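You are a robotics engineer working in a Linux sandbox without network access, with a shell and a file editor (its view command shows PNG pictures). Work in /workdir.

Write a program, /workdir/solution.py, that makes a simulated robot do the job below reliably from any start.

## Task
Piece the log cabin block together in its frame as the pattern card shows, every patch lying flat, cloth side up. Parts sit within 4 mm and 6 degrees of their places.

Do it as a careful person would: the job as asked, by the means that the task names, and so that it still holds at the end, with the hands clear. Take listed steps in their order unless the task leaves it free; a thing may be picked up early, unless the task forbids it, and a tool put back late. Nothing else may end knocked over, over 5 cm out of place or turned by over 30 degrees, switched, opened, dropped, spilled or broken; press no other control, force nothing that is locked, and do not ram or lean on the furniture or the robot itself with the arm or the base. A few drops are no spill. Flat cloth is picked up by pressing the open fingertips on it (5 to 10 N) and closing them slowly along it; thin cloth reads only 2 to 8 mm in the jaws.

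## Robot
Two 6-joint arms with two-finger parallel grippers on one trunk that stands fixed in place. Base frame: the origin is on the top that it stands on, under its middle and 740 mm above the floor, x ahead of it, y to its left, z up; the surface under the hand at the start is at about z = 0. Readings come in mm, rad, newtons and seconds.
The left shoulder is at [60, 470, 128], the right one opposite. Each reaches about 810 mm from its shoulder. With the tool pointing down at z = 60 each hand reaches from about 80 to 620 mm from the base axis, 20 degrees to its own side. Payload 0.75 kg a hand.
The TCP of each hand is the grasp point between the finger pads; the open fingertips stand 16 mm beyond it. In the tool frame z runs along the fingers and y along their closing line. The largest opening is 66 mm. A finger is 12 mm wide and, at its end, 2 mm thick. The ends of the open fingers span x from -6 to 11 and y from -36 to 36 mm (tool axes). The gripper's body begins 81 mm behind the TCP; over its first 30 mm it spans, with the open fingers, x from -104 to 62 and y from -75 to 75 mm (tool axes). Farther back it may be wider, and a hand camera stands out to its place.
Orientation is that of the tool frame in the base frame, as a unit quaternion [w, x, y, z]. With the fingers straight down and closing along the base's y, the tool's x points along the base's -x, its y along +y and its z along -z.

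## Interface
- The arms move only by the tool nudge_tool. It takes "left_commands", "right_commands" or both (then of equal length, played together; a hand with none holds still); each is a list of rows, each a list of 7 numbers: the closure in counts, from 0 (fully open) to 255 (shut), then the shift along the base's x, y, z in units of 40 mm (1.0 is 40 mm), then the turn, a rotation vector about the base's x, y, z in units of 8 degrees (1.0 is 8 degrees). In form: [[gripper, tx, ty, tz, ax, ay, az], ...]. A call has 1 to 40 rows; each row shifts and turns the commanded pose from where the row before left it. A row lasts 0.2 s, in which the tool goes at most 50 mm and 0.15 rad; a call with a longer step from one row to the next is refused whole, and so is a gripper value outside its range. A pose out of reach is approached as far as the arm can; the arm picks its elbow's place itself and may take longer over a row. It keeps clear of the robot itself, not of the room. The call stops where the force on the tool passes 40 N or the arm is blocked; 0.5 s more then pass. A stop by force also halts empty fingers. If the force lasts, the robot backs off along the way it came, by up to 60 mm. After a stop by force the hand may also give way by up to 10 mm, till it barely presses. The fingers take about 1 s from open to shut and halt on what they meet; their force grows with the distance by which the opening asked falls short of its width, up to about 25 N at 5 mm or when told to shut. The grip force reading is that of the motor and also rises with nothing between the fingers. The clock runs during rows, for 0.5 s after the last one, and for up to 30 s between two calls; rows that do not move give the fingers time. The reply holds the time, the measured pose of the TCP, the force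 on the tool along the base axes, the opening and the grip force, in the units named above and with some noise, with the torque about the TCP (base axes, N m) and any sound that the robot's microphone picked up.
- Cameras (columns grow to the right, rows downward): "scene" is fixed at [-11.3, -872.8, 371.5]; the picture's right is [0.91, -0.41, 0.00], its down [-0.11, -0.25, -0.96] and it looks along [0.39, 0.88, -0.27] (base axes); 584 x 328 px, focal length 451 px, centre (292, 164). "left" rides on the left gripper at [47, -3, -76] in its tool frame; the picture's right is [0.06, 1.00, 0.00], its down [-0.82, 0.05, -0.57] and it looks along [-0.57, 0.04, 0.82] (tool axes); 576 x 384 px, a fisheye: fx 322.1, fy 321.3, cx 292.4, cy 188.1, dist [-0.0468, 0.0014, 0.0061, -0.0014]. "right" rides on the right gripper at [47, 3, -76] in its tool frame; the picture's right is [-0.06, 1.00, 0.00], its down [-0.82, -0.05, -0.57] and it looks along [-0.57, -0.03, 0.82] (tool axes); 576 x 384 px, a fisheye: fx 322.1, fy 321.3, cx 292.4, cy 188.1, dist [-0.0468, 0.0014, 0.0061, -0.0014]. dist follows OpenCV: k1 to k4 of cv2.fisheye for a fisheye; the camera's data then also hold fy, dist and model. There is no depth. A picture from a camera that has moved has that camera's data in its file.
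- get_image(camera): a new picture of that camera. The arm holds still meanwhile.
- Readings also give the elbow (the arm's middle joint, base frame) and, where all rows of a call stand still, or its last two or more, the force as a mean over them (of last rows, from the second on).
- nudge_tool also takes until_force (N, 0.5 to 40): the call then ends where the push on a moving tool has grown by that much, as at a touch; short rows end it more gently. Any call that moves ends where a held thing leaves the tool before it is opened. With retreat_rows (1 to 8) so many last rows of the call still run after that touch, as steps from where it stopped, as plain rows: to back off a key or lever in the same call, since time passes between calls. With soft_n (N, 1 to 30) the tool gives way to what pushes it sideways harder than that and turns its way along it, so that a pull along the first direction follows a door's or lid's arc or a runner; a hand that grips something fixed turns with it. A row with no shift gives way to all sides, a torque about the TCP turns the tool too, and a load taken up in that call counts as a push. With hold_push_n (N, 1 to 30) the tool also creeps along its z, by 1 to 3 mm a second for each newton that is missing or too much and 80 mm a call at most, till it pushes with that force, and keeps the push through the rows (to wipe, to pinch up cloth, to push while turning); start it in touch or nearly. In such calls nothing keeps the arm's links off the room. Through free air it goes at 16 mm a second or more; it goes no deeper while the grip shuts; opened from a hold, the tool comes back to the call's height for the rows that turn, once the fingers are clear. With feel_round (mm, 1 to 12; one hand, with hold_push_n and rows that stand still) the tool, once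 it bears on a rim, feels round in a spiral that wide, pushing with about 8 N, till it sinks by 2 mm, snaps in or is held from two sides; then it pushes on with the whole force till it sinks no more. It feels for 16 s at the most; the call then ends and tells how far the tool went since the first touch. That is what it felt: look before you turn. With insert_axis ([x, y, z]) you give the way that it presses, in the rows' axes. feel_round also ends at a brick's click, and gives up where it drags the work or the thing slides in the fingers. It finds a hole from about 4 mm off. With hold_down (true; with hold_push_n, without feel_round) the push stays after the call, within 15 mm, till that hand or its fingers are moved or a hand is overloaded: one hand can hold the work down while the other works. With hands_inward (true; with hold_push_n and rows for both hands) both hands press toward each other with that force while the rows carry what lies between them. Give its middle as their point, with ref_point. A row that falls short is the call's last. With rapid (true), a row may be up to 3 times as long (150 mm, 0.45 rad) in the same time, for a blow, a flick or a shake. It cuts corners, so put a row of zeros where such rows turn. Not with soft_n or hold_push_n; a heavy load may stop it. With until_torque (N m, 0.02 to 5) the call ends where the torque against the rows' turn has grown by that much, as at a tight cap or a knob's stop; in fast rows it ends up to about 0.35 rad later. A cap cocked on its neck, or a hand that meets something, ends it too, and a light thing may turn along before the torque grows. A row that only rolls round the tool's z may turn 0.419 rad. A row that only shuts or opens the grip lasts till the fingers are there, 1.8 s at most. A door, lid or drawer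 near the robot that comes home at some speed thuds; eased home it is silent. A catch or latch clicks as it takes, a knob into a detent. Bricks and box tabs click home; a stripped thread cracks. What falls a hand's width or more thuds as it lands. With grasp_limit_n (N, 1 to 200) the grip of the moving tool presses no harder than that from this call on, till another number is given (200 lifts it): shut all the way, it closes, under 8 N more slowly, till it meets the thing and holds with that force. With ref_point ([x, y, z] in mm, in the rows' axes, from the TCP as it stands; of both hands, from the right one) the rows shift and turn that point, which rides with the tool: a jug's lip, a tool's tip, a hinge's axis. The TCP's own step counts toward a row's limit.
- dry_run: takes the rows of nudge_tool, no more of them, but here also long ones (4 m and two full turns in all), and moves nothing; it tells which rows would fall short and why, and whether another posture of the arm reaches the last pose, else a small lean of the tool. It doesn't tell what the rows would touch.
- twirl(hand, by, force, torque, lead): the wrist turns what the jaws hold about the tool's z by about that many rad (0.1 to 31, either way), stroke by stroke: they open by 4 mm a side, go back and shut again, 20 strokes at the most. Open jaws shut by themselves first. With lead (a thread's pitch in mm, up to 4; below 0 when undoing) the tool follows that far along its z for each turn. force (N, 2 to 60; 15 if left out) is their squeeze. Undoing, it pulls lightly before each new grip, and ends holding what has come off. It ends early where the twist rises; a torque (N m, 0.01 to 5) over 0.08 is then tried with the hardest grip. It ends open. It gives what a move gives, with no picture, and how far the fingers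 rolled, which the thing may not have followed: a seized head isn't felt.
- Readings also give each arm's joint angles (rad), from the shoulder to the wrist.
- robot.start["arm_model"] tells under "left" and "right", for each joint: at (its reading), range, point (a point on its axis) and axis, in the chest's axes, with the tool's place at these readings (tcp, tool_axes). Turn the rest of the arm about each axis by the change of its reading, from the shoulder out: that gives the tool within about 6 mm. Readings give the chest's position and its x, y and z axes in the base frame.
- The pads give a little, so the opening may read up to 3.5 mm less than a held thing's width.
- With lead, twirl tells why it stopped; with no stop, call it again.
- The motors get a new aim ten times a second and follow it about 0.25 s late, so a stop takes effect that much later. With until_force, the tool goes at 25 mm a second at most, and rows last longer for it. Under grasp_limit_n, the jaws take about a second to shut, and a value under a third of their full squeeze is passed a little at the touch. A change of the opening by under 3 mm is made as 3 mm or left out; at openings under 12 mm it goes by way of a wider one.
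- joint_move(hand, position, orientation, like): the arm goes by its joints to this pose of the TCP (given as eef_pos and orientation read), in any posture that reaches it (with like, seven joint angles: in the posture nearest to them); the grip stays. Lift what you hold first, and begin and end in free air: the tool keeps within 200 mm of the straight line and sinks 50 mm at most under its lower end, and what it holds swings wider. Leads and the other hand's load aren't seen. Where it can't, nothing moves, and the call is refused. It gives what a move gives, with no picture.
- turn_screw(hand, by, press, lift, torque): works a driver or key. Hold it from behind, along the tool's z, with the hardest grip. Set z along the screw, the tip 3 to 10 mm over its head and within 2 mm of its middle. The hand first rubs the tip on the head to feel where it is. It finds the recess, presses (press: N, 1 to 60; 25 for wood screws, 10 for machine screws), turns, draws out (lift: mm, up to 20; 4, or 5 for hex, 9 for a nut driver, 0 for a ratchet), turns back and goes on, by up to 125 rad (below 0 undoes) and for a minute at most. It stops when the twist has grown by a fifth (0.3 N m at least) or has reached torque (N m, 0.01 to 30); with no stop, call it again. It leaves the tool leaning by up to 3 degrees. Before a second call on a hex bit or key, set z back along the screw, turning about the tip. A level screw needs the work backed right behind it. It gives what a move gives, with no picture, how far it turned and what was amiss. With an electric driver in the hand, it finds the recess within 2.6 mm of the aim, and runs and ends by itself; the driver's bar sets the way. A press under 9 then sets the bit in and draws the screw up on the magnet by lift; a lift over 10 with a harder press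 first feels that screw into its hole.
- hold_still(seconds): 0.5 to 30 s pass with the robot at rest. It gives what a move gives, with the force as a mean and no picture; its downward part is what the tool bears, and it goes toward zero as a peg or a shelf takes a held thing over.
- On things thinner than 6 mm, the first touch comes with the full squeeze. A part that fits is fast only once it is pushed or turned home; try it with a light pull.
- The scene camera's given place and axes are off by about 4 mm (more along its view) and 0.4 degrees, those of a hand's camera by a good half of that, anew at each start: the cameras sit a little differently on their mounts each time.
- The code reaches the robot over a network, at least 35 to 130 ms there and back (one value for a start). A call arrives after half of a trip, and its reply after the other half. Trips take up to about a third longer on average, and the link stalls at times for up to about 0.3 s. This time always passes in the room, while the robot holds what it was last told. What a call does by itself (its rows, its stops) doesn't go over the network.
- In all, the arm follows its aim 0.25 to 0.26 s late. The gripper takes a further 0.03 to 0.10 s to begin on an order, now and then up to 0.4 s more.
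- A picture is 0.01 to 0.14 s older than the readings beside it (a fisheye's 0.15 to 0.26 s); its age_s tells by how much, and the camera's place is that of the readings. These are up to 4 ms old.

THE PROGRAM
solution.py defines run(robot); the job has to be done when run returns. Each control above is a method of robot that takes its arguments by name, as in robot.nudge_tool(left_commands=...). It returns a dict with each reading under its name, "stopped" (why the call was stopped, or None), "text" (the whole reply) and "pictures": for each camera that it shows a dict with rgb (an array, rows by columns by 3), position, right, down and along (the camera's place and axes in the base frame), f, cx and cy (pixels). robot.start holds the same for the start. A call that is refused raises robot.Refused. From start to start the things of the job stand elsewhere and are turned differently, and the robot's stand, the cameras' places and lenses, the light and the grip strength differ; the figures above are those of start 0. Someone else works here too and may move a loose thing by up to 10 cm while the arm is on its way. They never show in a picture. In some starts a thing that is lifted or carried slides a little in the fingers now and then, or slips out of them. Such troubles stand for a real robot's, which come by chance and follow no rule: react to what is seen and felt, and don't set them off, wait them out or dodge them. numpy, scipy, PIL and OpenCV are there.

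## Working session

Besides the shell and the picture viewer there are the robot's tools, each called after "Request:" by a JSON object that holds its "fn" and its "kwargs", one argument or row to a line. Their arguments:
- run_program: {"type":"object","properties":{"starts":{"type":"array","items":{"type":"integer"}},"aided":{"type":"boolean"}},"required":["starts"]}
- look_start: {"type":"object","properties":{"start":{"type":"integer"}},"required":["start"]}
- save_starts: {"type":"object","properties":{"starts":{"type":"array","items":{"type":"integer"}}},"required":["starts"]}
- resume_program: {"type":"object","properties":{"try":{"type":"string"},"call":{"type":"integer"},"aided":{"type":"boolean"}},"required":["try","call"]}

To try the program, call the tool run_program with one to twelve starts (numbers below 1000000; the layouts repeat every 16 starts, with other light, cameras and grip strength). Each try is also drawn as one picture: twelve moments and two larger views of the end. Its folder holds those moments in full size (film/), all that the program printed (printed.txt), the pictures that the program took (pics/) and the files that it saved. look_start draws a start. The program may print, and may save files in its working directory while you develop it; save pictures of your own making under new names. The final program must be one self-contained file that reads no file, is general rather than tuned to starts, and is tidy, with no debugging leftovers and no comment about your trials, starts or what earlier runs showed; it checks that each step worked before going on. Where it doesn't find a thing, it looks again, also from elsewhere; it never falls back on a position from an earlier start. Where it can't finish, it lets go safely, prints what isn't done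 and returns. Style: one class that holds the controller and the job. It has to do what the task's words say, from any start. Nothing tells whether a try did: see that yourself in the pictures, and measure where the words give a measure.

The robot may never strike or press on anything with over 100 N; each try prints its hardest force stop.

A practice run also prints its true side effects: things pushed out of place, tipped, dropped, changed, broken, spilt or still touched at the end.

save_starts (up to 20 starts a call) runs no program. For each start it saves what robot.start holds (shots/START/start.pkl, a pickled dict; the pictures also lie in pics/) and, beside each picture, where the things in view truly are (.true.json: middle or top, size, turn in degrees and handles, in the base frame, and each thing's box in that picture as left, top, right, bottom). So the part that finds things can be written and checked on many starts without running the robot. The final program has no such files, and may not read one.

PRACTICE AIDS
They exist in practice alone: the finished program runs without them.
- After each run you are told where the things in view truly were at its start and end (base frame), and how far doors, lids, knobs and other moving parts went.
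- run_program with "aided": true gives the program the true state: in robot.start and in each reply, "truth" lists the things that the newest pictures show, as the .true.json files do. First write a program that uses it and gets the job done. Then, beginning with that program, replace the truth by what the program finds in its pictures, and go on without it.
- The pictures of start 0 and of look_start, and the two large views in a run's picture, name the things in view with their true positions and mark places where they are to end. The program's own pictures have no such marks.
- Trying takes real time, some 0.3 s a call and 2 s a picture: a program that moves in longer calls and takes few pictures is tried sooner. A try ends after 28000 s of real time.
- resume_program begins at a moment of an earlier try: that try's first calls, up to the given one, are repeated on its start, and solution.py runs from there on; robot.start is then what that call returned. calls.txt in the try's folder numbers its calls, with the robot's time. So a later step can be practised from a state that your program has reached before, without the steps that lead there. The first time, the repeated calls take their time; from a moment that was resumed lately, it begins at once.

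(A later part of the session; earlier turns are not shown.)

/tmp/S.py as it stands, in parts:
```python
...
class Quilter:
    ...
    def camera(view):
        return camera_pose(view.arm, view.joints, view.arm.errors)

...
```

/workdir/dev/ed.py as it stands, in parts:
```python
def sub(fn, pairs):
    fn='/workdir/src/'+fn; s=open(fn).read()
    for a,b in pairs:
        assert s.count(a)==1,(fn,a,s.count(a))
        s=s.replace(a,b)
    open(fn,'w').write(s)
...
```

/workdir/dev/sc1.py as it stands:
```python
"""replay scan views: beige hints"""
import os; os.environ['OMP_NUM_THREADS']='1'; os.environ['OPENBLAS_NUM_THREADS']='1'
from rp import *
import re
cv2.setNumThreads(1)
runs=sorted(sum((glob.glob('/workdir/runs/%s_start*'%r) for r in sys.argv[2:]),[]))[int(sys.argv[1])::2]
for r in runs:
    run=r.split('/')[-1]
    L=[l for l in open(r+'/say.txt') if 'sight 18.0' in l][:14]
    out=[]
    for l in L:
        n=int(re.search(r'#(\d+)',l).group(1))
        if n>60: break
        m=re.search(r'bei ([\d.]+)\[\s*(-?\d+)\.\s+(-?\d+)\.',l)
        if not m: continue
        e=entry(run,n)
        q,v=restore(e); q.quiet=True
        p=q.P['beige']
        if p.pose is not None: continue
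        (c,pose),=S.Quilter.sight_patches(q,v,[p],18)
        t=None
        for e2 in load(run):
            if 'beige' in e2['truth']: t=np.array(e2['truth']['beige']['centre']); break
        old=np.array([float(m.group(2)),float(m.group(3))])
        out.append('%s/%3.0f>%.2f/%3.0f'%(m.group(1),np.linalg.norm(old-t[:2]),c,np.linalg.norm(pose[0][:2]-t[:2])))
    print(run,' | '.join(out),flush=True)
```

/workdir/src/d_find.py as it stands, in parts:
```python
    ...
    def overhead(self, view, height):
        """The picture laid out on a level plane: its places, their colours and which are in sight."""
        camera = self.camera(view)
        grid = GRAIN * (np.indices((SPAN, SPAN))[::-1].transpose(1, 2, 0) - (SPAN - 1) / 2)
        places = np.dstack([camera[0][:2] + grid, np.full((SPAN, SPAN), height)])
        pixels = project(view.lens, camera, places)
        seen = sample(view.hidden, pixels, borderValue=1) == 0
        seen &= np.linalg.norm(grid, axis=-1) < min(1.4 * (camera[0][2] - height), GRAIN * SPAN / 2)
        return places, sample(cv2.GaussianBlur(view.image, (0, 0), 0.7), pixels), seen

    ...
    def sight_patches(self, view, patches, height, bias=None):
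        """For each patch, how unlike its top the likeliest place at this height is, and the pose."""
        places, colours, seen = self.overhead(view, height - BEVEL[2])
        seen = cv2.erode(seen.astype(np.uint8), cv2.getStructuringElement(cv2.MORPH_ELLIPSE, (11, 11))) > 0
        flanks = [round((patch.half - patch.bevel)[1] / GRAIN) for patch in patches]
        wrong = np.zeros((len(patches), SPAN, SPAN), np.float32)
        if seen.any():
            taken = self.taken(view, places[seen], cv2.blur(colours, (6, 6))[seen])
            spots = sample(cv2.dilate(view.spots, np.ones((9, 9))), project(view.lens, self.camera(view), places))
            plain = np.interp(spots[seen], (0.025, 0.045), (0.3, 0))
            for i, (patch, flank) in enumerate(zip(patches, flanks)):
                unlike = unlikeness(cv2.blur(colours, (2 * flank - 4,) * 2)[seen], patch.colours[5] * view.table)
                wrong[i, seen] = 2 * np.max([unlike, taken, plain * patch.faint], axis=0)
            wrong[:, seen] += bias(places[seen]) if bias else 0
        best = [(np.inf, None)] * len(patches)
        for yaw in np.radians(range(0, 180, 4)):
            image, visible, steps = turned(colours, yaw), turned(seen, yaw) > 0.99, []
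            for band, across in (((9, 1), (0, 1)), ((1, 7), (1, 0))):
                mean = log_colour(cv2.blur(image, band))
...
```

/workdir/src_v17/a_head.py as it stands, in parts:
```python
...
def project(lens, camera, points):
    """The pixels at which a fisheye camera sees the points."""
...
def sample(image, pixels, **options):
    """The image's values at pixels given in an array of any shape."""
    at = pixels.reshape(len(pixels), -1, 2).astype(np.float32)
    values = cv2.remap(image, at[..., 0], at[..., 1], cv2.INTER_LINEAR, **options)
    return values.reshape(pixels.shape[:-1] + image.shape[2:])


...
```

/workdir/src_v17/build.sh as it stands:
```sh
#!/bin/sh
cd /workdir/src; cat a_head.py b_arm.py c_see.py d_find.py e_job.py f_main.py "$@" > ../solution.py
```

```bash
cd /workdir; cat src/a_head.py
```

```text
"""Piece a log cabin block together in its frame, as the pattern card shows.

Every picture of a hand camera is matched against a box model of the frame and
the patches. One Kalman filter learns from it where these lie and how each arm's
readings are off. The patches are laid from the outer round inward, each
measured in the hand, let into its slot and checked there.
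Lengths are in mm, angles in rad, and a pose is a pair (position, axes).
"""
import itertools
import time
from contextlib import contextmanager, suppress
from functools import lru_cache
from types import SimpleNamespace

import cv2
import numpy as np
from scipy.ndimage import gaussian_filter1d
from scipy.spatial.transform import Rotation

# The block: each patch's length in cells and its colour relative to the table's.
PITCH, WIDTH, THICK, BACKING = 28.0, 27.0, 18.0, 3.0
CLOTHS = {
    "red": (1, (0.97, 0.36, 0.42)), "cream": (1, (1.27, 1.33, 1.36)),
    "yellow": (2, (1.20, 1.11, 0.48)), "green": (2, (0.46, 0.82, 0.60)),
    "teal": (3, (0.31, 0.78, 0.95)), "pink": (3, (1.23, 0.93, 1.22)),
    "white": (4, (1.31, 1.45, 1.72)), "blue": (4, (0.33, 0.52, 1.06)),
    "purple": (5, (0.56, 0.41, 0.98)), "orange": (5, (1.30, 0.95, 0.57)),
    "beige": (6, (1.07, 1.01, 0.92)), "brown": (6, (0.60, 0.46, 0.43)),
    "black": (7, (0.33, 0.35, 0.43)),
}
TABLE_COLOUR, PAPER_COLOUR = (1.0, 1.0, 1.0), (1.38, 1.44, 1.62)
RIM_COLOUR, FLOOR_COLOUR, WOOD_COLOUR = (0.56, 0.46, 0.42), (0.96, 0.91, 0.80), (1.05, 0.98, 0.87)
SIDE_TONE, SHADE = 0.73, 0.68           # a box's sides are this much darker, and upright faces again
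BEVEL = np.array([0.2, 0.15, 1.3])      # by this much a box looks smaller than it is
INNER, OUTER, FLOOR = 99.0, 117.0, 8.0  # the frame's half widths and its floor's height
BRACKET = (55.0, 140.0)                 # its corner brackets lie between these half widths
FOOT, FOOT_HEIGHT = 112.0, 85.0         # the hand has to stay out of this cylinder round an arm's foot
TABLE_REACH = 680.0                     # how far aside patches are sought
RARITY = {"cloth": 0.0, "wood": 0.15, "side": 0.2}  # what speaks against each face being up

# The card: half its size, its slope, and the middle and cell size of its drawing.
CARD_HALF, CARD_SLOPE = np.array([151.0, 210.0, 1.0]), np.radians(62)
DRAWING_AT, DRAWING_CELL = np.array([4.0, -72.0]), 34.4

# The hand, in tool axes. Finger outlines are given from the pad's face outward.
FULL_OPENING = 65.9
TIP = np.array([4.0, 0.0, 15.7])
TIP_EDGES = np.array([[(12.8, 7.1, -1.4), (9.0, 0.85, 15.65)], [(9.0, 0, 15.65), (-1.1, 0, 15.65)],
                      [(-1.1, 0, 15.65), (-4.5, 0, -4.35)]])
FINGER = np.array([(9, 0, 16), (22, 25, -35), (29, 21, -48), (28, 27, -52), (20, 32, -56),
                   (0, 70, -60), (-40, 70, -70), (-40, 0, -70), (-14, 0, -50), (-1.1, 0, 16)])
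HAND_BODY = np.array([*itertools.product((-22, 22), range(-77, 78, 22), (-72, -100)),     # the fingers' rail
                      *itertools.product(range(-108, -20, 21), (-24, 24), (-97, -142)),  # the bracket
                      *itertools.product((42, 62), (-10, 10), (-74, -97)),               # the camera
                      *itertools.product((-42, 0, 42), (-42, 0, 42), (-150, -200))], float)
FINGER_HULL = np.array([(-2, 3, 16), (10, 3, 16), (-14, 15, -17), (20, 15, -17), (-28, 27, -50), (28, 27, -50)])
CORNERS = np.array(list(itertools.product((-1, 1), repeat=3)))
AROUND = np.radians(range(0, 360, 30))
DOWN = np.diag([-1.0, 1.0, -1.0])
GAZES = np.array([(-0.47, 0, 0.883), (-0.26, 0, 0.966)])  # lines of sight between and before the fingertips

# An arm: its joints among the readings, their give (rad per N m) and their friction (rad).
JOINTS = [0, 1, 3, 4, 5, 6]
GIVE = np.array([0, 2.2, 3.3, 20, 20, 0]) * 1e-3
FRICTION = np.array([2.8, 0.5, 0.5, 2.2, 3.5, 2.4]) * 1e-3
FRICTION_PER_LOAD = np.array([0, 1.8, 1.8, 0, 0, 0]) * 1e-3
STOP_SCATTER = np.array([1.5, 2.5, 4, 2.5, 4, 3]) * 1e-3

# What the filter learns about an arm, and how far each figure may be off at first.
OFFSETS, MOUNT, BASE, LINKS, LOCAL = (slice(0, 6), slice(6, 12), slice(12, 18), slice(18, 20),
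                                      slice(20, 26))
ARM_DOUBT = np.array([0.02, 0.02, 0.02, 0.04, 0.04, 0.05, 2, 2, 2.5, 0.005, 0.005, 0.005,
                      5, 4, 2, 0.007, 0.007, 0.002, 2, 2, 0.6, 0.6, 0.5, 0.002, 0.002, 0.002])
AS_READ = np.zeros(len(ARM_DOUBT))

GRAIN, SPAN = PITCH / 10, 320           # a picture laid out on a plane: pixel size and side
SWATCH = np.array(list(itertools.product(range(-7, 8), range(-7, 8), [0])))  # a piece of a patch's top
GRIP_DEPTH = 8.0                        # how far the fingertips reach down a patch's sides
FINGER_ROOM = (7, 17, 0)                # what the fingers need round a patch that they put down
ROLL = np.radians(52)                   # how far the hand tilts a patch to roll it over
CARRY_HEIGHT = 55.0                     # nothing travels lower than this
PRESS = 6.0                             # the force (N) on a patch that is drawn along
OUTWARD = (0.0, 1.5, 1.8, 1.3)          # each round lies this far out, to leave room in the middle
STATIONS = np.array([(x, side * y, THICK) for side in (-1, 1)
                     for x, y in ((480, 150), (500, 400), (320, 290), (220, 420), (170, 150))])

# How a patch may shift and turn, in its own axes and per mm of doubt: lying flat, and held.
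RESTING = np.array([1, 1, 0.1, 0.002, 0.002, 0.03])
HELD = np.array([1, 0.2, 0.5, 0.005, 0.015, 0.005])


class Trouble(Exception):
    """A step did not work; the job may still go on in another way."""


@contextmanager
def reported():
    """Print a Trouble and go on."""
    try:
        yield
    except Trouble as trouble:
        print(trouble)


def by_cost(option):
    return option.cost


# ---------------------------------------------------------------- poses and boxes


def turn(vector):
    """The axes after a turn by this rotation vector."""
    return cv2.Rodrigues(np.asarray(vector, float))[0]


def turn_of(axes):
    return Rotation.from_matrix(axes).as_rotvec()


def about_y(angle):
    c, s = np.cos(angle), np.sin(angle)
    return np.array([[c, 0, s], [0, 1, 0], [-s, 0, c]])


def about_z(angle):
    c, s = np.cos(angle), np.sin(angle)
    return np.array([[c, -s, 0], [s, c, 0], [0, 0, 1]])


def yaw_of(axes):
    return np.arctan2(axes[1, 0], axes[0, 0])


def wrap(angle, period):
    return (angle + period / 2) % period - period / 2


def compose(a, b):
    return a[0] + a[1] @ b[0], a[1] @ b[1]


def invert(pose):
    return -pose[1].T @ pose[0], pose[1].T


def carry(pose, points):
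    """Points given in a pose's own axes, in the axes that the pose is given in."""
    return pose[0] + points @ pose[1].T


def shifted(pose, twist):
    """A pose after a twist: a shift and a rotation vector, six figures in all."""
    return pose[0] + twist[:3], turn(twist[3:]) @ pose[1]


def twist_to(a, b):
    return np.r_[b[0] - a[0], turn_of(b[1] @ a[1].T)]


def twists(pose_of, values):
    """How a pose shifts and turns with each of the values it depends on."""
    base = pose_of(values)
    return np.array([twist_to(base, pose_of(values + 1e-5 * e)) for e in np.eye(len(values))]).T * 1e5


def raised(pose, height):
    return pose[0] + [0, 0, height], pose[1]


def spun(pose, angle):
    return pose[0], pose[1] @ about_z(angle)


def lying(patch, x, y, yaw, base=0.0):
    """The pose of a patch that lies flat at this height."""
    return np.array([x, y, base + patch.half[2]]), about_z(yaw)


def painted(colour):
    """The colours of a box's faces, in the order -x, +x, -y, +y, -z, +z."""
    return np.outer([SIDE_TONE] * 5 + [1], colour)


def shape(patch, up):
    """The box that a patch is with its "cloth", a "side" or its "wood" backing up."""
    section = (THICK, WIDTH) if up == "side" else (WIDTH, THICK)
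    colours = painted(patch.cloth)
    colours[4] = WOOD_COLOUR
    colours = colours[{"cloth": [0, 1, 2, 3, 4, 5], "side": [0, 1, 4, 5, 3, 2], "wood": [0, 1, 3, 2, 5, 4]}[up]]
    return dict(up=up, half=np.array([patch.cells * PITCH - 1, *section]) / 2, colours=colours,
                bevel=BEVEL + [0, BACKING / 2 * (up == "side"), 0],
                faint=up == "cloth" and np.allclose(patch.cloth, TABLE_COLOUR, atol=0.15))


def log_cabin(quarter, sense):
    """The slots (x, y, yaw) of a log cabin block, from its middle round and round outward."""
    low, high, slots = np.zeros(2), np.zeros(2), [(0.0, 0.0, 0.0)]
    for strip in range(len(CLOTHS) - 1):
        side = (quarter + sense * strip) % 4
        axis, edge = side % 2, high if side < 2 else low
        edge[axis] += 1 if side < 2 else -1
        middle = (low + high) / 2
        middle[axis] = edge[axis]
        slots.append((*(middle * PITCH), np.pi / 2 * (1 - axis)))
    return slots


def lattice(*values):
    """Every combination of one value from each list, as the rows of an array."""
    return np.array(list(itertools.product(*map(np.atleast_1d, values))), float)


def corners(half):
    return CORNERS * half


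@lru_cache(None)
def hand_hull(opening):
    """Points round the hand at this opening, in tool axes."""
    finger = FINGER_HULL + [0, opening / 2, 0]
    return np.vstack([HAND_BODY, finger, finger * [1, -1, 1]])


def tool_axes(yaw, lean):
    """Fingers down and closing across the yaw; a positive lean points them along it."""
    return about_z(yaw) @ about_y(-lean) @ DOWN


def heading_of(tool):
    """The yaw from which tool_axes makes the axes of this pose."""
    return yaw_of(-tool[1])


# ----------------------------------------------------------------------- pictures


def camera_of(picture):
    """The camera's pose as it is read."""
    u, _, v = np.linalg.svd(np.array([picture["right"], picture["down"], picture["along"]]).T)
    return np.array(picture["position"], float), u @ v


def lens_stretch(lens, angle):
    return 1 + sum(k * angle ** (2 * i + 2) for i, k in enumerate(lens["dist"]))


def project(lens, camera, points):
    """The pixels at which a fisheye camera sees the points."""
    seen = (points - camera[0]) @ camera[1]
    radius = np.hypot(seen[..., 0], seen[..., 1]) + 1e-9
    angle = np.minimum(np.arctan2(radius, seen[..., 2]), 1.4)
    scale = angle * lens_stretch(lens, angle) / radius
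    return seen[..., :2] * scale[..., None] * [lens["f"], lens["fy"]] + [lens["cx"], lens["cy"]]


def rays(lens, camera, pixels):
    """The directions in which a fisheye camera's pixels look."""
    flat = (pixels - [lens["cx"], lens["cy"]]) / [lens["f"], lens["fy"]]
    radius = angle = np.linalg.norm(flat, axis=-1, keepdims=True) + 1e-9
    for _ in range(5):
        angle = radius / lens_stretch(lens, angle)
    return np.concatenate([flat / radius * np.sin(angle), np.cos(angle)], -1) @ camera[1].T


def cast(origin, directions, boxes):
    """For each ray the first box that it meets, on which face, and how far off."""
    axes, halves = np.array([b.pose[1] for b in boxes]), np.array([b.half for b in boxes])
    start = np.array([(origin - b.pose[0]) @ b.pose[1] for b in boxes])
    step = np.einsum("mji,nj->nmi", axes, directions) + 1e-12
    a, b = (-halves - start) / step, (halves - start) / step
    entries = np.minimum(a, b)
    entry = entries.max(-1)
    entry = np.where((entry > 0) & (entry < np.maximum(a, b).min(-1)), entry, 1e6)
    each, first = np.arange(len(directions)), entry.argmin(1)
    axis = entries[each, first].argmax(-1)
    return first, 2 * axis + (step[each, first, axis] < 0), entry[each, first]


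def render(origin, directions, boxes):
    """What each ray should show."""
    first, face, distance = cast(origin, directions, boxes)
    return SimpleNamespace(first=first, face=face, distance=distance,
                           colours=np.array([box.colours for box in boxes])[first, face],
                           level=np.array([box.level for box in boxes])[first, face])


def sample(image, pixels, **options):
    """The image's values at pixels given in an array of any shape."""
    at = pixels.reshape(len(pixels), -1, 2).astype(np.float32)
    values = cv2.remap(image, at[..., 0], at[..., 1], cv2.INTER_LINEAR, **options)
    return values.reshape(pixels.shape[:-1] + image.shape[2:])


def log_colour(colour):
    return np.log(colour + 10.0)


def colour_error(seen, due):
    """How two colours differ: in brightness, and (squared) in hue."""
    error = log_colour(seen) - log_colour(due)
    brightness = error.mean(-1)
    return brightness, ((error - brightness[..., None]) ** 2).sum(-1)


def unlikeness(seen, colour):
    """From 0 to 1: how little what is seen is like a colour, in dimmer or brighter light."""
    misfits = []
    for light in (0.6, 0.8, 1.0, 1.25):
        brightness, hue = colour_error(seen, np.minimum(light * colour, 255).astype(np.float32))
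        misfits.append(hue / 0.07 ** 2 + (brightness / 0.15) ** 2 + (np.log(light) / 0.4) ** 2)
    return 1 - 1 / (1 + np.min(misfits, axis=0) / 4)


def spots_in(image):
    """By what share each pixel is darker than its surroundings, as the dots of a print are."""
    fine, coarse = (cv2.GaussianBlur(image.mean(-1) + 10, (0, 0), sigma) for sigma in (0.8, 3.5))
    return 1 - fine / coarse


def moved_by(image, columns, rows=0):
    """The image with each pixel taken from so many columns and rows farther on."""
    return np.roll(image, (-rows, -columns), (0, 1))


def turned(image, yaw):
    """A laid-out picture in axes turned by this yaw."""
    matrix = cv2.getRotationMatrix2D(((SPAN - 1) / 2,) * 2, float(np.degrees(yaw)), 1)
    return cv2.warpAffine(image.astype(np.float32), matrix, (SPAN, SPAN))


@lru_cache(None)
def edge_stretches(half):
    """A box's eight level edges in stretches of five points, clockwise, and the edge of each."""
    stretches, edges = [], []
    for edge, (axis, side, level) in enumerate(itertools.product((0, 1), (-1, 1), (-1, 1))):
        count, end = round(half[axis] / 4.5), side * (1 - 2 * axis) * (half[axis] - 1.5)
        points = np.zeros((count, 5, 3))
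        points[..., axis] = np.linspace(-end, end, count * 5).reshape(-1, 5)
        points[..., 1 - axis], points[..., 2] = side * half[1 - axis], level * half[2]
        stretches.append(points)
        edges += [edge] * count
    return np.concatenate(stretches), np.array(edges)


def normals_of(pixels):
    """The outward direction across each stretch of an outline in a picture."""
    along = pixels[:, -1] - pixels[:, 0]
    return along[:, ::-1] * [1, -1] / (np.linalg.norm(along, axis=1, keepdims=True) + 1e-9)


def colour_steps(image, hidden, pixels, due, shaded, reach):
    """Across each stretch: the offsets of colour steps, and how likely the inner colour ends there."""
    offsets = np.arange(-reach - 3.0, reach + 4)
    points = np.concatenate([pixels, (pixels[:, 1:] + pixels[:, :-1]) / 2], 1)
    grid = points[:, :, None] + normals_of(pixels)[:, None, None] * offsets[:, None]
    covered = sample(hidden, grid[:, :5:2], borderValue=1).any(1)
    # Dark cloth has a pale print and pale cloth a dark one; these ranks leave the print out.
    ranked = np.sort(sample(image, grid, borderMode=cv2.BORDER_REPLICATE), 1)
    profile = np.where(due[0].min(1)[:, None, None] > 100, ranked[:, 4:7].mean(1), ranked[:, :3].mean(1))
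    slope = np.linalg.norm(gaussian_filter1d(profile, 0.6, 1, order=1), axis=-1)
    before, here, after = slope[:, 2:-4], slope[:, 3:-3], slope[:, 4:-2]
    peak = (here > before) & (here >= after) & (here > 1.5) & ~covered[:, 1:-5] & ~covered[:, 5:-1]
    fraction = 0.5 * (before - after) / np.minimum(before + after - 2 * here, -1e-6)

    def strength(share, colours):
        return here ** 2 / (here ** 2 + (2 + share * np.linalg.norm(colours, axis=1, keepdims=True)) ** 2)

    inner, outer, slack = profile[:, 1:-5], profile[:, 5:-1], np.where(shaded, 1.6, 1)[..., None]
    light0, hue0 = colour_error(inner, due[0][:, None])
    light1, hue1 = colour_error(outer, due[1][:, None])
    inside = (1 + (hue0 / 0.24 ** 2 + light0 ** 2) / slack[0] ** 2) ** -2
    outside = (1 + (hue1 / 0.4 ** 2 + ((light1 - light0) / 0.8) ** 2) / slack[1] ** 2) ** -2
    seam = np.clip(colour_error(inner, outer)[0] / 0.9, 0, 1) * ~shaded[0, :, None]
    likeness = peak * inside * np.maximum(strength(0.06, due[1] - due[0]) * np.maximum(outside, 0.15),
                                          strength(0.02, due[0]) * seam)
    return offsets[3:-3] + peak * fraction, likeness, ~covered[:, reach + 1:reach + 6].any(1)


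def nearest_steps(offsets, likeness, spread):
    """The offset of the likely step near each stretch, and the trust in it."""
    weights = likeness * np.exp(-0.5 * (offsets / spread[:, None]) ** 2)
    total = weights.sum(1)
    return (weights * offsets).sum(1) / (total + 1e-12), total / (total + 0.08)


# ------------------------------------------------------------------ an arm's model


def limb_points(arm, joints, errors):
    """The elbow, the wrist and the tool's pose at these joint readings."""
    q = (joints + errors[OFFSETS]) * arm.signs
    shoulder, base = shifted((arm.shoulder, np.eye(3)), errors[BASE])
    upper, fore = arm.links + errors[LINKS]
    waist = base @ about_z(q[0])
    forearm = waist @ about_y(q[1] + q[2])
    elbow = shoulder + upper * waist @ about_y(q[1] + arm.crook)[:, 2]
    wrist = elbow + fore * forearm[:, 2]
    axes = forearm @ about_z(q[3]) @ about_y(q[4]) @ about_z(q[5])
    return elbow, wrist, shifted((wrist + arm.hand * axes[:, 2], axes), errors[LOCAL])


def tool_pose(arm, joints, errors):
    return limb_points(arm, joints, errors)[2]


def camera_pose(arm, joints, errors):
    return compose(tool_pose(arm, joints, errors), shifted(arm.mount, errors[MOUNT]))


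def joints_for(arm, pose):
    """The joint readings at which the tool truly has this pose; None if out of reach."""
    base = shifted((arm.shoulder, np.eye(3)), arm.errors[BASE])
    position, axes = compose(invert(base), shifted(pose, -arm.errors[LOCAL]))
    upper, fore = arm.links + arm.errors[LINKS]
    wrist = position - arm.hand * axes[:, 2]
    span = np.linalg.norm(wrist)
    if not 130 < span < upper + fore - 8:
        return None
    waist = np.arctan2(wrist[1], wrist[0])
    lift = np.arccos(wrist[2] / span) - np.arccos((upper ** 2 + span ** 2 - fore ** 2) / (2 * upper * span))
    bend = np.arccos((span ** 2 - upper ** 2 - fore ** 2) / (2 * upper * fore))
    hand = (about_z(waist) @ about_y(lift + bend)).T @ axes
    joints = np.array([waist, lift - arm.crook, bend + arm.crook, np.arctan2(hand[1, 2], hand[0, 2]),
                       np.arccos(hand[2, 2]), np.arctan2(hand[2, 1], -hand[2, 0])])
    joints = joints * arm.signs - arm.errors[OFFSETS]
    inside = (joints > arm.limits[:, 0] + 0.07) & (joints < arm.limits[:, 1] - 0.07)
    return joints if inside.all() and joints[4] > 0.3 else None


def gravity_load(arm, joints):
    """The torque of the arm's own weight on each joint, in N m."""
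    def energy(q):
        elbow, wrist, tool = limb_points(arm, q, AS_READ)
        return 9.81e-3 * (1.05 * elbow[2] + 0.85 * wrist[2] + 0.45 * tool[0][2])
    level = energy(joints)
    return np.array([level - energy(joints + 1e-4 * e) for e in np.eye(6)]) * 1e4


def softness(arm, joints):
    """How far the joints let the tool yield upward, in mm per N."""
    return GIVE @ twists(lambda q: tool_pose(arm, q, AS_READ), joints)[2] ** 2 / 1000
```

```bash
cd /workdir; cat src/b_arm.py src/c_see.py
```

```text
class Quilter:
    """The controller and the job."""

    def __init__(self, robot):
        self.robot = robot
        self.arms = [self.new_arm(name, number) for number, name in enumerate(("left", "right"))]
        # The filter's state is each arm's errors and each body's pose; an index tells which figures are whose.
        indices = (slice(first, first + 6) for first in itertools.count(2 * len(ARM_DOUBT), 6))
        self.frame = SimpleNamespace(name="frame", index=next(indices), pose=None, holder=None)
        self.patches = [self.new_patch(name, next(indices)) for name in CLOTHS]
        self.doubt = np.diag(np.r_[ARM_DOUBT, ARM_DOUBT, np.ones(6 + 6 * len(self.patches))] ** 2)
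        self.card = None    # the pattern card's pose
        self.active = None  # the arm at work; the other one is parked
        self.read(robot.start)
        for arm in self.arms:
            self.aim_afresh(arm)
            arm.last_look, arm.blind = arm.joints, self.finger_mask(arm, FULL_OPENING)

    def new_arm(self, name, number):
        """An arm's build, its camera and its state, from what the robot tells at the start."""
        start = self.robot.start
        model = {key: np.array(value, float) for key, value in start["arm_model"][name].items()}
        shoulder, elbow, wrist = model["point"][[1, 3, 5]]
        upper, side = elbow - shoulder, np.sign(model["axis"][0, 2])
        ahead = np.cross(model["axis"][1], [0, 0, 1])
        return SimpleNamespace(
            name=name, signs=np.array([side, 1, 1, side, 1, side]), limits=model["range"][JOINTS],
            shoulder=shoulder + start["chest position"], hand=np.linalg.norm(model["tcp"] - wrist),
            links=np.linalg.norm([upper, wrist - elbow], axis=1),
            crook=np.arctan2(upper @ ahead, upper[2]) - model["at"][1],
            mount=compose(invert(self.read_pose(start, name)), camera_of(start["pictures"][name])),
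            index=slice(number * len(ARM_DOUBT), (number + 1) * len(ARM_DOUBT)), errors=AS_READ.copy(),
            friction=np.ones(6), lens=start["pictures"][name], grip=0, load=None)

    @staticmethod
    def new_patch(name, index):
        cells, colour = CLOTHS[name]
        patch = SimpleNamespace(
            name=name, cells=cells, cloth=np.array(colour), index=index,
            slot=None,              # where it belongs: x, y and yaw in the frame's axes
            pose=None,              # in its holder's tool axes while it is held; None while it is lost
            holder=None,
            hints=[],               # where to search for it first
            roll_axis=np.zeros(3),  # about which axis it was last rolled over
            unsure=False,           # it was touched and has not been measured since
            waiting=False,          # it can be moved only once other patches have made room
            tries=0, drags=0,
            balks=0)                # failed picks in a row
        vars(patch).update(shape(patch, "cloth"))
        return patch

    # ------------------------------------------------------------------ moving

    @staticmethod
    def read_pose(reply, name):
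        axes = Rotation.from_quat(np.roll(reply[name + "_orientation"], -1)).as_matrix()
        return np.array(reply[name + "_eef_pos"], float), axes

    @staticmethod
    def refine_joints(arm, pose):
        """Sharpen the coarse joint readings with the tool's pose as it is read."""
        weights = np.array([10, 10, 10, 1200, 1200, 1200.0])
        slopes = twists(lambda q: tool_pose(arm, q, AS_READ), arm.joints) * weights[:, None]
        miss = twist_to(tool_pose(arm, arm.joints, AS_READ), pose) * weights
        arm.joints = arm.joints + np.linalg.solve(slopes.T @ slopes + 2000 ** 2 * np.eye(6), slopes.T @ miss)

    def read(self, reply):
        for arm in self.arms:
            arm.joints = np.array(reply[arm.name + "_joint angles"])[JOINTS]
            arm.opening, arm.force = reply[arm.name + "_width"], reply[arm.name + "_contact_force"]
            self.refine_joints(arm, self.read_pose(reply, arm.name))

    @staticmethod
    def tool(arm):
        """The tool's true pose, so far as the arm's errors are known."""
        return tool_pose(arm, arm.joints, arm.errors)

    @staticmethod
    def aim_afresh(arm):
        """Take the commanded pose to be where the arm is, but for its sag."""
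        arm.aim = tool_pose(arm, arm.joints - GIVE * gravity_load(arm, arm.joints), AS_READ)
        arm.lag_doubt = np.diag([3, 3, 6, 0.01, 0.01, 0.01] + [0.25] * 6) ** 2

    def play(self, arm, rows):
        """Run rows of nudge_tool; a stop or a patch that leaves the fingers is raised as Trouble."""
        for first in range(0, len(rows), 40):
            try:
                reply = self.robot.nudge_tool(**{arm.name + "_commands": rows[first:first + 40]})
            except self.robot.Refused as refusal:
                raise Trouble(f"the {arm.name} arm's move is refused: {refusal}") from None
            self.read(reply)
            if reply["stopped"]:
                arm.aim = self.read_pose(reply, arm.name)
                arm.lag_doubt[:6, :6] += np.diag([3, 3, 4, 0.01, 0.01, 0.01]) ** 2
            if arm.load and arm.opening < THICK - 5:
                self.lose(arm.load, "slipped out of the fingers")
            if reply["stopped"]:
                raise Trouble(f"the {arm.name} arm {reply['stopped']}")

    @staticmethod
    def closure(opening):
        return round(255 * (1 - opening / FULL_OPENING))

    def set_opening(self, arm, opening):
        arm.grip = self.closure(opening)
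        self.play(arm, [[arm.grip, 0, 0, 0, 0, 0, 0]])

    def follow(self, arm, path, learn=True):
        """Go through joint positions, aiming past each by the joints' sag and friction."""
        rows, start, last, push = [], arm.joints, arm.joints, np.zeros(6)
        for joints in path:
            load = gravity_load(arm, joints)
            push = np.clip(push + (joints - last) / 0.0007, -1, 1)
            drag = push * (FRICTION + FRICTION_PER_LOAD * np.abs(load))
            order = joints - GIVE * load + drag * arm.friction
            aim = tool_pose(arm, order, AS_READ)
            step = twist_to(arm.aim, aim)
            count = 1 + int(max(np.linalg.norm(step[:3]) / 48, np.linalg.norm(step[3:]) / 0.145))
            rows += [[arm.grip, *(step / count / np.repeat([40, np.radians(8)], 3)).tolist()]] * count
            arm.aim, last = aim, joints
        self.play(arm, rows)
        if learn:
            stuck = (np.abs(push) == 1) & (np.abs(arm.joints - start) < 0.0004)
            self.learn_lag(arm, order, drag, arm.joints - last - 0.002 * push * stuck,
                           min(1.0, np.abs(last - start).max() / 0.5))

    @staticmethod
    def learn_lag(arm, order, drag, miss, far):
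        """From where the joints came to rest, correct the commanded pose and their friction."""
        doubt = arm.lag_doubt
        doubt[:6, :6] += np.diag(np.repeat([0.4 + 1.5 * far, 0.001 + 0.003 * far], 3) ** 2)
        slopes = np.c_[np.linalg.inv(twists(lambda q: tool_pose(arm, q, AS_READ), order)), -np.diag(drag)]
        scatter = np.diag((STOP_SCATTER * (1 + far)) ** 2)
        sureness = np.linalg.inv(slopes @ doubt @ slopes.T + scatter)
        gain = doubt @ slopes.T @ sureness
        change = gain @ miss / max(1, np.sqrt(miss @ sureness @ miss) / 4)
        arm.aim = shifted(arm.aim, change[:6])
        arm.friction = np.clip(arm.friction + change[6:], 0.4, 2.0)
        arm.lag_doubt = doubt - gain @ slopes @ doubt

    @staticmethod
    def hull(arm, opening):
        """Points round the hand and what it holds, in tool axes."""
        hand = hand_hull(round(opening))
        return np.vstack([hand, carry(arm.load.pose, corners(arm.load.half))]) if arm.load else hand

    def room(self, arm, pose, opening):
        """How far the hand at this pose keeps from the card, the trunk and the arms' feet."""
        points = carry(pose, self.hull(arm, opening))
        if self.card is None:
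            to_card = 470 + 0.5 * points[:, 2] - points[:, 0]
        else:
            x, y, z = carry(invert(self.card), points).T
            to_card = np.max([np.abs(y) - CARD_HALF[1] - 15, x - CARD_HALF[0] - 15, z], axis=0)
        posts = np.array([(0, 0)] + [other.shoulder[:2] for other in self.arms])
        to_posts = np.linalg.norm(points[:, None, :2] - posts, axis=-1)
        to_feet = np.maximum(to_posts[:, 1:] - FOOT, points[:, 2:] - FOOT_HEIGHT)
        return min(to_card.min(), to_posts.min() - 55, to_feet.min())

    def strain(self, arm, pose, opening, room=6):
        """How awkward a pose is for the arm, if it can be had with this much room at all."""
        joints = joints_for(arm, raised(pose, 15))
        free = -np.inf if joints is None else self.room(arm, pose, opening)
        if free < room:
            return np.inf
        excess = [(0.75 + arm.crook - joints[2]) / 0.3, (abs(joints[3]) - 1.0) / 0.5, (0.8 - joints[4]) / 0.3,
                  (abs(joints[5]) - 2.5) / 0.4, (30 - free) / 15]
        return np.square(np.maximum(excess, 0)).sum() + 0.02 * abs(joints[5])

    @staticmethod
    def within_reach(arm, pose, stray=150):
        """Joints for this pose, or for the nearest one toward the arm's easy reach."""
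        outward = np.r_[pose[0][:2] - arm.shoulder[:2], 0]
        outward *= np.sign(np.linalg.norm(outward) - 350) / np.linalg.norm(outward)
        for pull in range(0, stray, 4):
            joints = joints_for(arm, (pose[0] - pull * outward, pose[1]))
            if joints is not None:
                return joints
        raise Trouble(f"the {arm.name} arm cannot reach {pose[0].round()}")

    def glide(self, arm, pose, learn=True, stray=14):
        """A short, nearly straight move."""
        goal = self.within_reach(arm, pose, stray)
        count = 2 + int(np.linalg.norm(pose[0] - self.tool(arm)[0]) / 12)
        count = max(count, int(np.abs(goal - arm.joints).max() / 0.08))
        self.follow(arm, np.linspace(arm.joints, goal, count + 1)[1:], learn)

    def settle(self, arm, pose, level=0.6, height=1.2, tries=6, learn=True):
        """Glide till the fingertips and what they hold are within these margins of the pose."""
        points = carry(arm.load.pose, corners(arm.load.half)) if arm.load else TIP[None]
        for attempt in range(tries + 1):
            miss = carry(pose, points) - carry(self.tool(arm), points)
            if np.abs(miss[:, :2]).max() < level and abs(miss[:, 2].mean()) < height:
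                return True
            if attempt < tries:
                self.glide(arm, pose, learn)
        return False

    def land(self, arm, pose, level):
        """Settle at a pose from above; if something keeps the hand off it, that is Trouble."""
        if not (self.settle(arm, pose, level, 0.7, tries=3) or self.settle(arm, pose, 2 * level, 2.2, tries=2)):
            raise Trouble(f"the {arm.name} hand does not get down to {pose[0].round()}")

    def rise(self, arm):
        """Lift the hand, and what it holds, clear of the patches."""
        tool = self.tool(arm)
        low = carry(tool, self.hull(arm, arm.opening))[:, 2].min()
        if low < CARRY_HEIGHT - 10:
            self.glide(arm, raised(tool, CARRY_HEIGHT - low), stray=150)

    def route(self, arm, goal):
        """A way to the goal's joints that is no lower than its ends, with a detour where room is short."""
        hull, ends = self.hull(arm, arm.opening), [self.tool(arm), tool_pose(arm, goal, arm.errors)]
        lows = [carry(end, hull)[:, 2].min() for end in ends]
        distance, angle = np.linalg.norm(twist_to(*ends).reshape(2, 3), axis=1)
        stride, angle = 22 if arm.load else 30, max(angle, np.abs(goal - arm.joints).max())
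        swing = max(distance, stride * angle / 0.1, 1)
        needed = min(15, *(self.room(arm, end, arm.opening) - 2 for end in ends))
        for detour, bearing in [(0, 0), *itertools.product(range(30, 300, 30), np.radians((180, 90, -90, 0)))]:
            legs = np.cumsum([0, detour, swing, detour])
            count = 3 + int(legs[-1] / stride)
            speeds = np.minimum(np.minimum(np.arange(1, count + 1), np.arange(count, 0, -1)), 3)
            path = []
            with suppress(Trouble):
                for gone in legs[-1] * np.cumsum(speeds)[:-1] / speeds.sum():
                    t, out = np.interp(gone, legs, (0, 0, 1, 1)), np.interp(gone, legs, (0, detour, detour, 0))
                    position, axes = tool_pose(arm, arm.joints + t * (goal - arm.joints), arm.errors)
                    low = carry((position, axes), hull)[:, 2].min()
                    position[2] += max(0, np.interp(t, (0, 1), lows) - low)
                    aside = about_z(bearing + np.arctan2(*(position - arm.shoulder)[1::-1]))[:, 0]
                    path.append(self.within_reach(arm, (position + out * aside, axes)))
                if all(self.room(arm, tool_pose(arm, joints, arm.errors), arm.opening) > needed for joints in path):
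                    return path + [goal]
        raise Trouble(f"the {arm.name} arm finds no free way")

    def travel(self, arm, goal):
        """Swing to the goal's joints, high over the patches and clear of the card."""
        self.rise(arm)
        self.follow(arm, self.route(arm, goal))
        position = tool_pose(arm, goal, arm.errors)[0]
        if np.linalg.norm(self.tool(arm)[0] - position) > 20:
            self.aim_afresh(arm)
            raise Trouble(f"the {arm.name} arm fell short of {position.round()}")

    def park(self, arm):
        """Fold the arm back on its own side, high over the table."""
        position = arm.shoulder + [240, 0, 130]
        if np.linalg.norm(self.tool(arm)[0] - position) > 40:
            self.travel(arm, self.within_reach(arm, (position, tool_axes(0, 0))))

    def take_turn(self, arm):
        """Make room for one arm to work."""
        for other in self.arms:
            if other is not arm:
                self.park(other)
        self.active = arm

    # ------------------------------------------------------------------ seeing

    def boxes(self, change=None):
        """The scene as coloured boxes, under a trial change of the filter's state."""
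        def box(pose, half, colours, body=None, origin=None):
            upward = np.outer(pose[1][2], (-1, 1)).ravel()
            return SimpleNamespace(pose=pose, half=np.array(half), body=body, origin=origin, level=upward > 0.85,
                                   colours=colours * (SHADE + (1 - SHADE) * upward[:, None]))

        if change is None:
            change = np.zeros(len(self.doubt))
        scene = [box((np.array([0, 0, -5.0]), np.eye(3)), (3000, 3000, 5), painted(TABLE_COLOUR))]
        if self.card is not None:
            scene.append(box(self.card, CARD_HALF, painted(PAPER_COLOUR)))
        if self.frame.pose is not None:
            frame = shifted(self.frame.pose, change[self.frame.index])
            for quarter in range(4):
                axes = about_z(quarter * np.pi / 2)
< truncated lines 276-312 >
...elf.forget(patch, self.pose_of(patch)[0])
        raise Trouble(f"the {patch.name} patch {why}")

    def snap(self, arm):
        """A new picture from the arm's camera, with the fingers masked and the exposure."""
        time.sleep(0.2)  # a picture is a little old when it comes, and is to show the arm at rest
        picture = self.robot.get_image(camera=arm.name)["pictures"][arm.name]
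        self.refine_joints(arm, compose(camera_of(picture), invert(arm.mount)))
        # What was learnt for one posture alone fades as the arm moves away from it.
        kept = np.exp(-np.abs(arm.joints - arm.last_look).sum() / 0.8 - 0.02)
        local = slice(arm.index.start + LOCAL.start, arm.index.stop)
        arm.errors[LOCAL] *= kept
        self.doubt[local] *= kept
        self.doubt[:, local] *= kept
        self.doubt[local, local] += np.diag(ARM_DOUBT[LOCAL] ** 2 * (1 - kept ** 2))
        arm.last_look = arm.joints
        view = SimpleNamespace(arm=arm, lens=picture, joints=arm.joints, hidden=self.finger_mask(arm, arm.opening),
                               image=cv2.GaussianBlur(picture["rgb"].astype(np.float32), (0, 0), 0.6))
        view.spots = spots_in(view.image)
        pixels, camera = np.argwhere(view.hidden[::6, ::6] == 0)[:, ::-1] * 6.0, self.camera(view)
        due = render(camera[0], rays(picture, camera, pixels), self.boxes())
        near = due.distance < 1.8 * np.quantile(due.distance, 0.3)
        ratios = sample(view.image, pixels) / due.colours
        view.table = np.median(ratios[near & due.level] if (near & due.level).any() else ratios, axis=0)
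        return view

    @staticmethod
    def finger_mask(arm, opening):
        """Which pixels of the arm's camera show its own fingers, or lie outside the lens's circle."""
        lens = arm.lens
        rows, columns = np.indices(lens["rgb"].shape[:2])
        mask = (np.hypot(columns - lens["cx"], rows - lens["cy"]) > 335).astype(np.uint8)
        outline = np.linspace(FINGER, np.roll(FINGER, -1, 0), 8, axis=1).reshape(-1, 3)
        for side in (-1, 1):
            points = (outline + [0, opening / 2, 0]) * [1, side, 1]
            pixels = project(lens, shifted(arm.mount, arm.errors[MOUNT]), points)
            cv2.fillPoly(mask, [pixels.round().astype(np.int32)], 1)
        return cv2.dilate(mask, np.ones((11, 11), np.uint8))

    @staticmethod
    def camera(view):
        return camera_pose(view.arm, view.joints, view.arm.errors)

    def find_fingertips(self, view):
        """Learn from the open fingertips' outline how the camera sits on the hand."""
        arm, spans = view.arm, np.linspace(0.15, 0.85, 20)
        edges = TIP_EDGES[:, :1] + spans[:, None] * (TIP_EDGES[:, 1:] - TIP_EDGES[:, :1])
        edges = edges.reshape(-1, 5, 3) + [0, arm.opening / 2, 0]
        points = np.concatenate([edges[:, ::-1], edges * [1, -1, 1]])
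        due = np.array([np.tile(share * view.table, (len(points), 1)) for share in (0.2, 1)])
        mount, prior = np.zeros(6), np.diag(ARM_DOUBT[MOUNT] ** -2.0)
        for spread in (8, 5, 3, 2, 1.5, 1):
            camera = shifted(arm.mount, mount)
            pixels = project(view.lens, camera, points)
            offsets, likeness, _ = colour_steps(view.image, 0 * view.hidden, pixels, due,
                                                np.ones(due.shape[:2], bool), 20)
            miss, trust = nearest_steps(offsets, likeness, np.full(len(points), spread))
            slopes = -self.edge_slopes(view, camera, points[:, 2], normals_of(pixels), camera[0])
            weighted = slopes.T * trust / spread ** 2
            sureness = weighted @ slopes + prior
            mount += np.linalg.solve(sureness, weighted @ miss - prior @ mount)
        if trust.mean() < 0.6:
            return False
        index = slice(arm.index.start + MOUNT.start, arm.index.start + MOUNT.stop)
        arm.errors[MOUNT], self.doubt[index, index] = mount, np.linalg.inv(sureness)
        return True

    @staticmethod
    def edge_slopes(view, camera, points, normals, origins):
        """How edge points move across their edges in the picture as their body shifts and turns."""
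        steps = (project(view.lens, camera, points[:, None] + 0.01 * np.eye(3))
                 - project(view.lens, camera, points)[:, None])
        slopes = np.einsum("nic,nc->ni", steps, normals) / 0.01
        return np.c_[slopes, np.cross(points - origins, slopes)]

    def outline(self, view, camera, boxes):
        """The edge stretches in plain sight, with the colours due on their two sides."""
        drawn = [(i, *edge_stretches(tuple(box.half))) for i, box in enumerate(boxes) if box.body]
        owner = np.concatenate([np.full(len(edges), i) for i, _, edges in drawn])
        edge = np.concatenate([edges for _, _, edges in drawn])
        local = np.concatenate([stretches[:, 2] for _, stretches, _ in drawn])
        points = np.concatenate([carry(boxes[i].pose, stretches) for i, stretches, _ in drawn])
        pixels = project(view.lens, camera, points)
        distance = np.linalg.norm(points[:, 2] - camera[0], axis=1)
        clear = cast(camera[0], (points[:, 2] - camera[0]) / distance[:, None], boxes)[2] > distance - 0.5
        sides = [render(camera[0], rays(view.lens, camera, pixels[:, 2] + side * normals_of(pixels)), boxes)
                 for side in (-1.5, 1.5)]
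        due = np.minimum([side.colours * view.table for side in sides], 255)
        shaded = ~np.array([side.level for side in sides])
        contrast = np.linalg.norm(due[1] - due[0], axis=1)
        inside = ((pixels[:, 2] > 3) & (pixels[:, 2] < np.subtract(view.hidden.shape[::-1], 4))).all(1)
        keep = clear & inside & (contrast > 8) & (np.linalg.norm(pixels[:, 4] - pixels[:, 0], axis=1) > 3)
        return SimpleNamespace(owner=owner[keep], edge=edge[keep], local=local[keep], pixels=pixels[keep],
                               due=due[:, keep], shaded=shaded[:, keep],
                               contrast=contrast[keep], normals=normals_of(pixels[keep]))

    def predict(self, view, outline, change, arm_twists):
        """How far the stretches have moved under a change of state, and their slopes to it."""
        arm, boxes = view.arm, self.boxes(change)
        camera = camera_pose(arm, view.joints, arm.errors + change[arm.index])
        owners = [boxes[i] for i in outline.owner]
        points = np.array([carry(box.pose, local) for box, local in zip(owners, outline.local)])
        moved = ((project(view.lens, camera, points) - outline.pixels[:, 2]) * outline.normals).sum(1)
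        own = self.edge_slopes(view, camera, points, outline.normals, np.array([box.origin for box in owners]))
        slopes = np.zeros((len(points), len(change)))
        slopes[:, arm.index] = -np.c_[own[:, :3], np.cross(points - camera[0], own[:, :3])] @ arm_twists
        for i in np.unique(outline.owner):
            body, rows = boxes[i].body, outline.owner == i
            if body.holder:
                slopes[rows, arm.index] = 0
                own[rows] = own[rows] @ np.kron(np.eye(2), self.tool(body.holder)[1])
            slopes[rows, body.index] = own[rows]
        return moved, slopes, np.linalg.norm(own[:, :3], axis=1)

    def match(self, view, frame_guess=None):
        """Fit the scene's edges to a picture, from coarse to fine; nothing is kept yet."""
        arm, change, unit = view.arm, np.zeros(len(self.doubt)), np.eye(len(self.doubt))
        if frame_guess is not None:
            change[self.frame.index] = frame_guess
        arm_twists = twists(lambda errors: camera_pose(arm, view.joints, errors), arm.errors)
        for stage in itertools.count(0 if frame_guess is None else 1):
            boxes, camera = self.boxes(change), camera_pose(arm, view.joints, arm.errors + change[arm.index])
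            outline = self.outline(view, camera, boxes)
            if len(outline.owner) < 3:
                return SimpleNamespace(change=0 * change, doubt=self.doubt, support={}, share=0)
            _, slopes, scale = self.predict(view, outline, change, arm_twists)
            unsure = np.minimum(np.sqrt(((slopes @ self.doubt) * slopes).sum(1)), 24) * 0.55 ** stage
            offsets, likeness, seen = colour_steps(view.image, view.hidden, outline.pixels, outline.due,
                                                   outline.shaded, int(2.5 * unsure.max()) + 5)
            bias = 0.25 ** 2 + (scale * np.where(outline.edge % 2, 0.25, 0.7)) ** 2
            edge = 8 * outline.owner + outline.edge
            for share in (1, 0.8, 0.65):
                moved, slopes, _ = self.predict(view, outline, change, arm_twists)
                spread = np.sqrt(0.8 + 2 * bias + (share * unsure) ** 2)
                miss, trust = nearest_steps(offsets - moved[:, None], likeness, spread)
                fellows = np.bincount(edge, trust)[edge]
                weighted = slopes.T * trust / (0.15 + bias * fellows / 2 + (share * unsure) ** 2)
                doubt = np.linalg.solve(unit + self.doubt @ weighted @ slopes, self.doubt)
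                change = doubt @ (weighted @ (miss + slopes @ change))
            if stage and unsure.max() < 0.8:
                weights = seen * np.minimum(outline.contrast / 50, 1)
                support = self.support(boxes, outline, trust, weights)
                for patch in self.patches:
                    if patch.faint and patch.name in support and self.print_strays(view, camera, boxes, patch) >= 1:
                        support[patch.name] = [0] * 4
                return SimpleNamespace(change=change, doubt=(doubt + doubt.T) / 2, support=support,
                                       outline=outline, trust=trust, seen=seen, miss=miss, moved=moved,  # DEV
                                       share=trust @ weights / (weights.sum() + 0.5))

    @staticmethod
    def support(boxes, outline, trust, weights):
        """For each body in sight, the share that was found of each long side and each end."""
        names = np.array([boxes[i].body.name for i in outline.owner])
        support = {}
        for name in set(names[weights > 0]):
            sides = [weights * (names == name) * (outline.edge // 2 == side) for side in range(4)]
            support[name] = [side @ trust / side.sum() if side.sum() > 0.9 else None for side in sides]
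        return support

    @staticmethod
    def print_strays(view, camera, boxes, patch):
        """In how many places a patch's print is missing; where it runs on past an end counts half."""
        own, strays = [box.body is patch for box in boxes].index(True), 0
        for along in np.arange(-patch.cells - 2, patch.cells + 3) * PITCH / 2:
            points = carry(boxes[own].pose, SWATCH + [along, 0, boxes[own].half[2]])
            pixels = project(view.lens, camera, points).astype(np.float32)
            clear = pixels[sample(view.hidden, pixels, borderValue=1) == 0]
            if min(cv2.minAreaRect(pixels)[1]) < 13.5 or len(clear) < len(pixels) / 3:
                continue
            colour, spots = sample(view.image, clear).mean(0), np.quantile(sample(view.spots, clear), 0.96)
            shown = set(cast(camera[0], points[::7] - camera[0], boxes)[0])
            if shown == {own}:
                strays += spots < 0.018 and colour[1] < 245
            elif all(boxes[i].pose[0][2] < 1 for i in shown):
                strays += 0.5 * (spots > 0.035 and unlikeness(colour, patch.cloth * view.table) < 0.5)
        return strays

    @staticmethod
    def confirms(fit, body, ends=True, least=0.5):
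        """Whether a body's long sides and ends, so far as they are in sight, were found."""
        sides = fit.support.get(body.name, [])[:4 if ends else 2]
        pairs = [[share for share in pair if share is not None] for pair in (sides[:2], sides[2:])]
        return any(pairs) and all(max(pair) > least for pair in pairs if pair)

    def keep(self, fit):
        """Take a fit over as the filter's new state."""
        for arm in self.arms:
            arm.errors = arm.errors + fit.change[arm.index]
        for body in [self.frame, *self.patches]:
            if body.pose is not None:
                body.pose = shifted(body.pose, fit.change[body.index])
        self.doubt = fit.doubt
        return fit

    def look(self, arm, patch=None, share=0.4):
        """Learn from a new picture and give its fit, if this share of its edges and the patch are found."""
        fit = self.match(self.snap(arm))
        return self.keep(fit) if fit.share > share and (patch is None or self.confirms(fit, patch)) else None

    def print_belies(self, view, patch):
        """Whether the print on a patch's top, or the lack of it, shows another face to be up."""
        along, across = (patch.half[:2] - (2, 5.5)).astype(int)
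        top = np.dstack(np.meshgrid(range(-along, along + 1), range(-across, across + 1), patch.half[2] - BEVEL[2]))
        pixels = project(view.lens, self.camera(view), carry(patch.pose, top))
        colours = sample(view.image, pixels)
        spoilt = sample(view.hidden, pixels, borderValue=1) | (colours[..., 1] > 245)
        clear = cv2.dilate(spoilt, np.ones((3, 11), np.uint8), borderValue=1) == 0
        if clear.sum() < 60:
            return False
        light = cv2.GaussianBlur(colours.mean(-1), (0, 0), 0.9)
        ripple = np.quantile(np.abs(light - cv2.blur(light, (9, 1)))[clear], 0.7)
        return ripple < 1.0 if patch.up == "cloth" else ripple > 1.5

    def face(self, arms, points, distance, heading=None, slant=0.2):
        """Turn one arm's camera on some points, as near as may be at this heading and slant from plumb."""
        points, choices = np.atleast_2d(points), []
        for arm, yaw, lean, share, gaze in itertools.product(
                arms, np.radians(range(0, 360, 15)), np.radians(range(-30, 50, 10)), (1, 0.8), GAZES[:len(points)]):
            axes = tool_axes(yaw, lean)
            pose = (points.mean(0) - axes @ (share * distance * gaze + arm.mount[0]), axes)
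            joints = joints_for(arm, pose)
            if joints is not None and carry(pose, hand_hull(FULL_OPENING))[:, 2].min() > CARRY_HEIGHT:
                pixels = project(arm.lens, compose(pose, arm.mount), points)
                cost = (3 * abs(np.arccos(-(axes @ gaze)[2]) - slant) + 2 * (1 - share)
                        + 0.5 * self.strain(arm, pose, FULL_OPENING, 30) + 0.2 * np.abs(joints - arm.joints).max()
                        + (0 if heading is None else abs(wrap(yaw - heading, 2 * np.pi)))
                        + 1.5 * (arm is not self.active) + 5 * sample(arm.blind, pixels, borderValue=1).mean())
                choices.append((cost, arm, joints))
        cost, arm, joints = min(choices, key=lambda choice: choice[0], default=(np.inf, None, None))
        if cost == np.inf:
            raise Trouble(f"no camera can face {points.mean(0).round()}")
        self.take_turn(arm)
        arm.grip = 0
        self.travel(arm, joints)
        return arm
```

```bash
cd /workdir/dev; python3 - <<'E'
from ed import sub
sub('d_find.py',[("""            spots = sample(cv2.dilate(view.spots, np.ones((9, 9))), project(view.lens, self.camera(view), places))
            plain = np.interp(spots[seen], (0.025, 0.045), (0.3, 0))
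""","""            camera = self.camera(view)
            spots = sample(cv2.dilate(view.spots, np.ones((9, 9))), project(view.lens, camera, places))
            plain = np.interp(spots[seen], (0.025, 0.045), (0.3, 0)) * (camera[0][2] < PRINT_RANGE)
""")])
sub('a_head.py',[("""GRIP_DEPTH = 8.0 ""","""PRINT_RANGE = 330.0                     # from farther off, the cloth's print blurs away
GRIP_DEPTH = 8.0 """)])
E
sed -i "s/out.append('%s\/%3.0f>%.2f\/%3.0f'%(m.group(1),/out.append('h%3.0f %s\/%3.0f>%.2f\/%3.0f'%(q.camera(v)[0][2],m.group(1),/" sc1.py
(python3 sc1.py 0 038 > /tmp/a0 2>&1 & python3 sc1.py 1 038 > /tmp/a1 2>&1; wait); cat /tmp/a0 /tmp/a1 | tr '|' '\n' | awk '{ if ($0 ~ /\/ +[0-9]+>/) print }' | head -50
```

```text
 h395 0.81/ 74>0.81/ 75 
 h395 0.50/  6>0.51/  6 
 h395 0.99/ 58>0.99/ 58
 h277 0.73/ 30>0.73/ 30 
 h380 0.87/ 41>0.87/ 41 
 h394 0.59/  5>0.58/  5 
 h393 0.55/  8>0.55/  7 
 h395 0.36/  6>0.36/  6
 h380 0.88/ 45>0.88/ 45 
 h400 0.14/  6>0.14/  6
 h394 0.57/ 10>0.57/  9 
 h394 0.43/ 11>0.43/ 11 
 h396 1.12/ 81>1.12/200
 h380 1.02/ 37>1.02/ 37 
 h395 0.39/  5>0.40/  5 
 h401 0.43/  3>0.43/  3 
 h395 0.40/  4>0.40/  4 
 h393 0.93/  7>0.92/  7
 h378 0.91/ 57>0.94/ 61 
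 h394 0.52/ 13>0.37/ 10 
 h394 0.35/  9>0.35/  9 
 h380 0.86/ 29>0.86/ 29 
 h392 0.76/  6>0.76/  6 
 h383 0.72/ 13>0.72/ 14 
 h399 0.33/  4>0.33/  3 
 h397 0.29/  3>0.29/  5
 h396 0.74/  4>0.74/  5 
 h395 0.70/ 17>0.70/ 17
038_start99 h402 0.98/ 82>0.99/ 81 
 h380 0.91/  9>0.92/  8 
 h396 0.16/  2>0.16/  2
```

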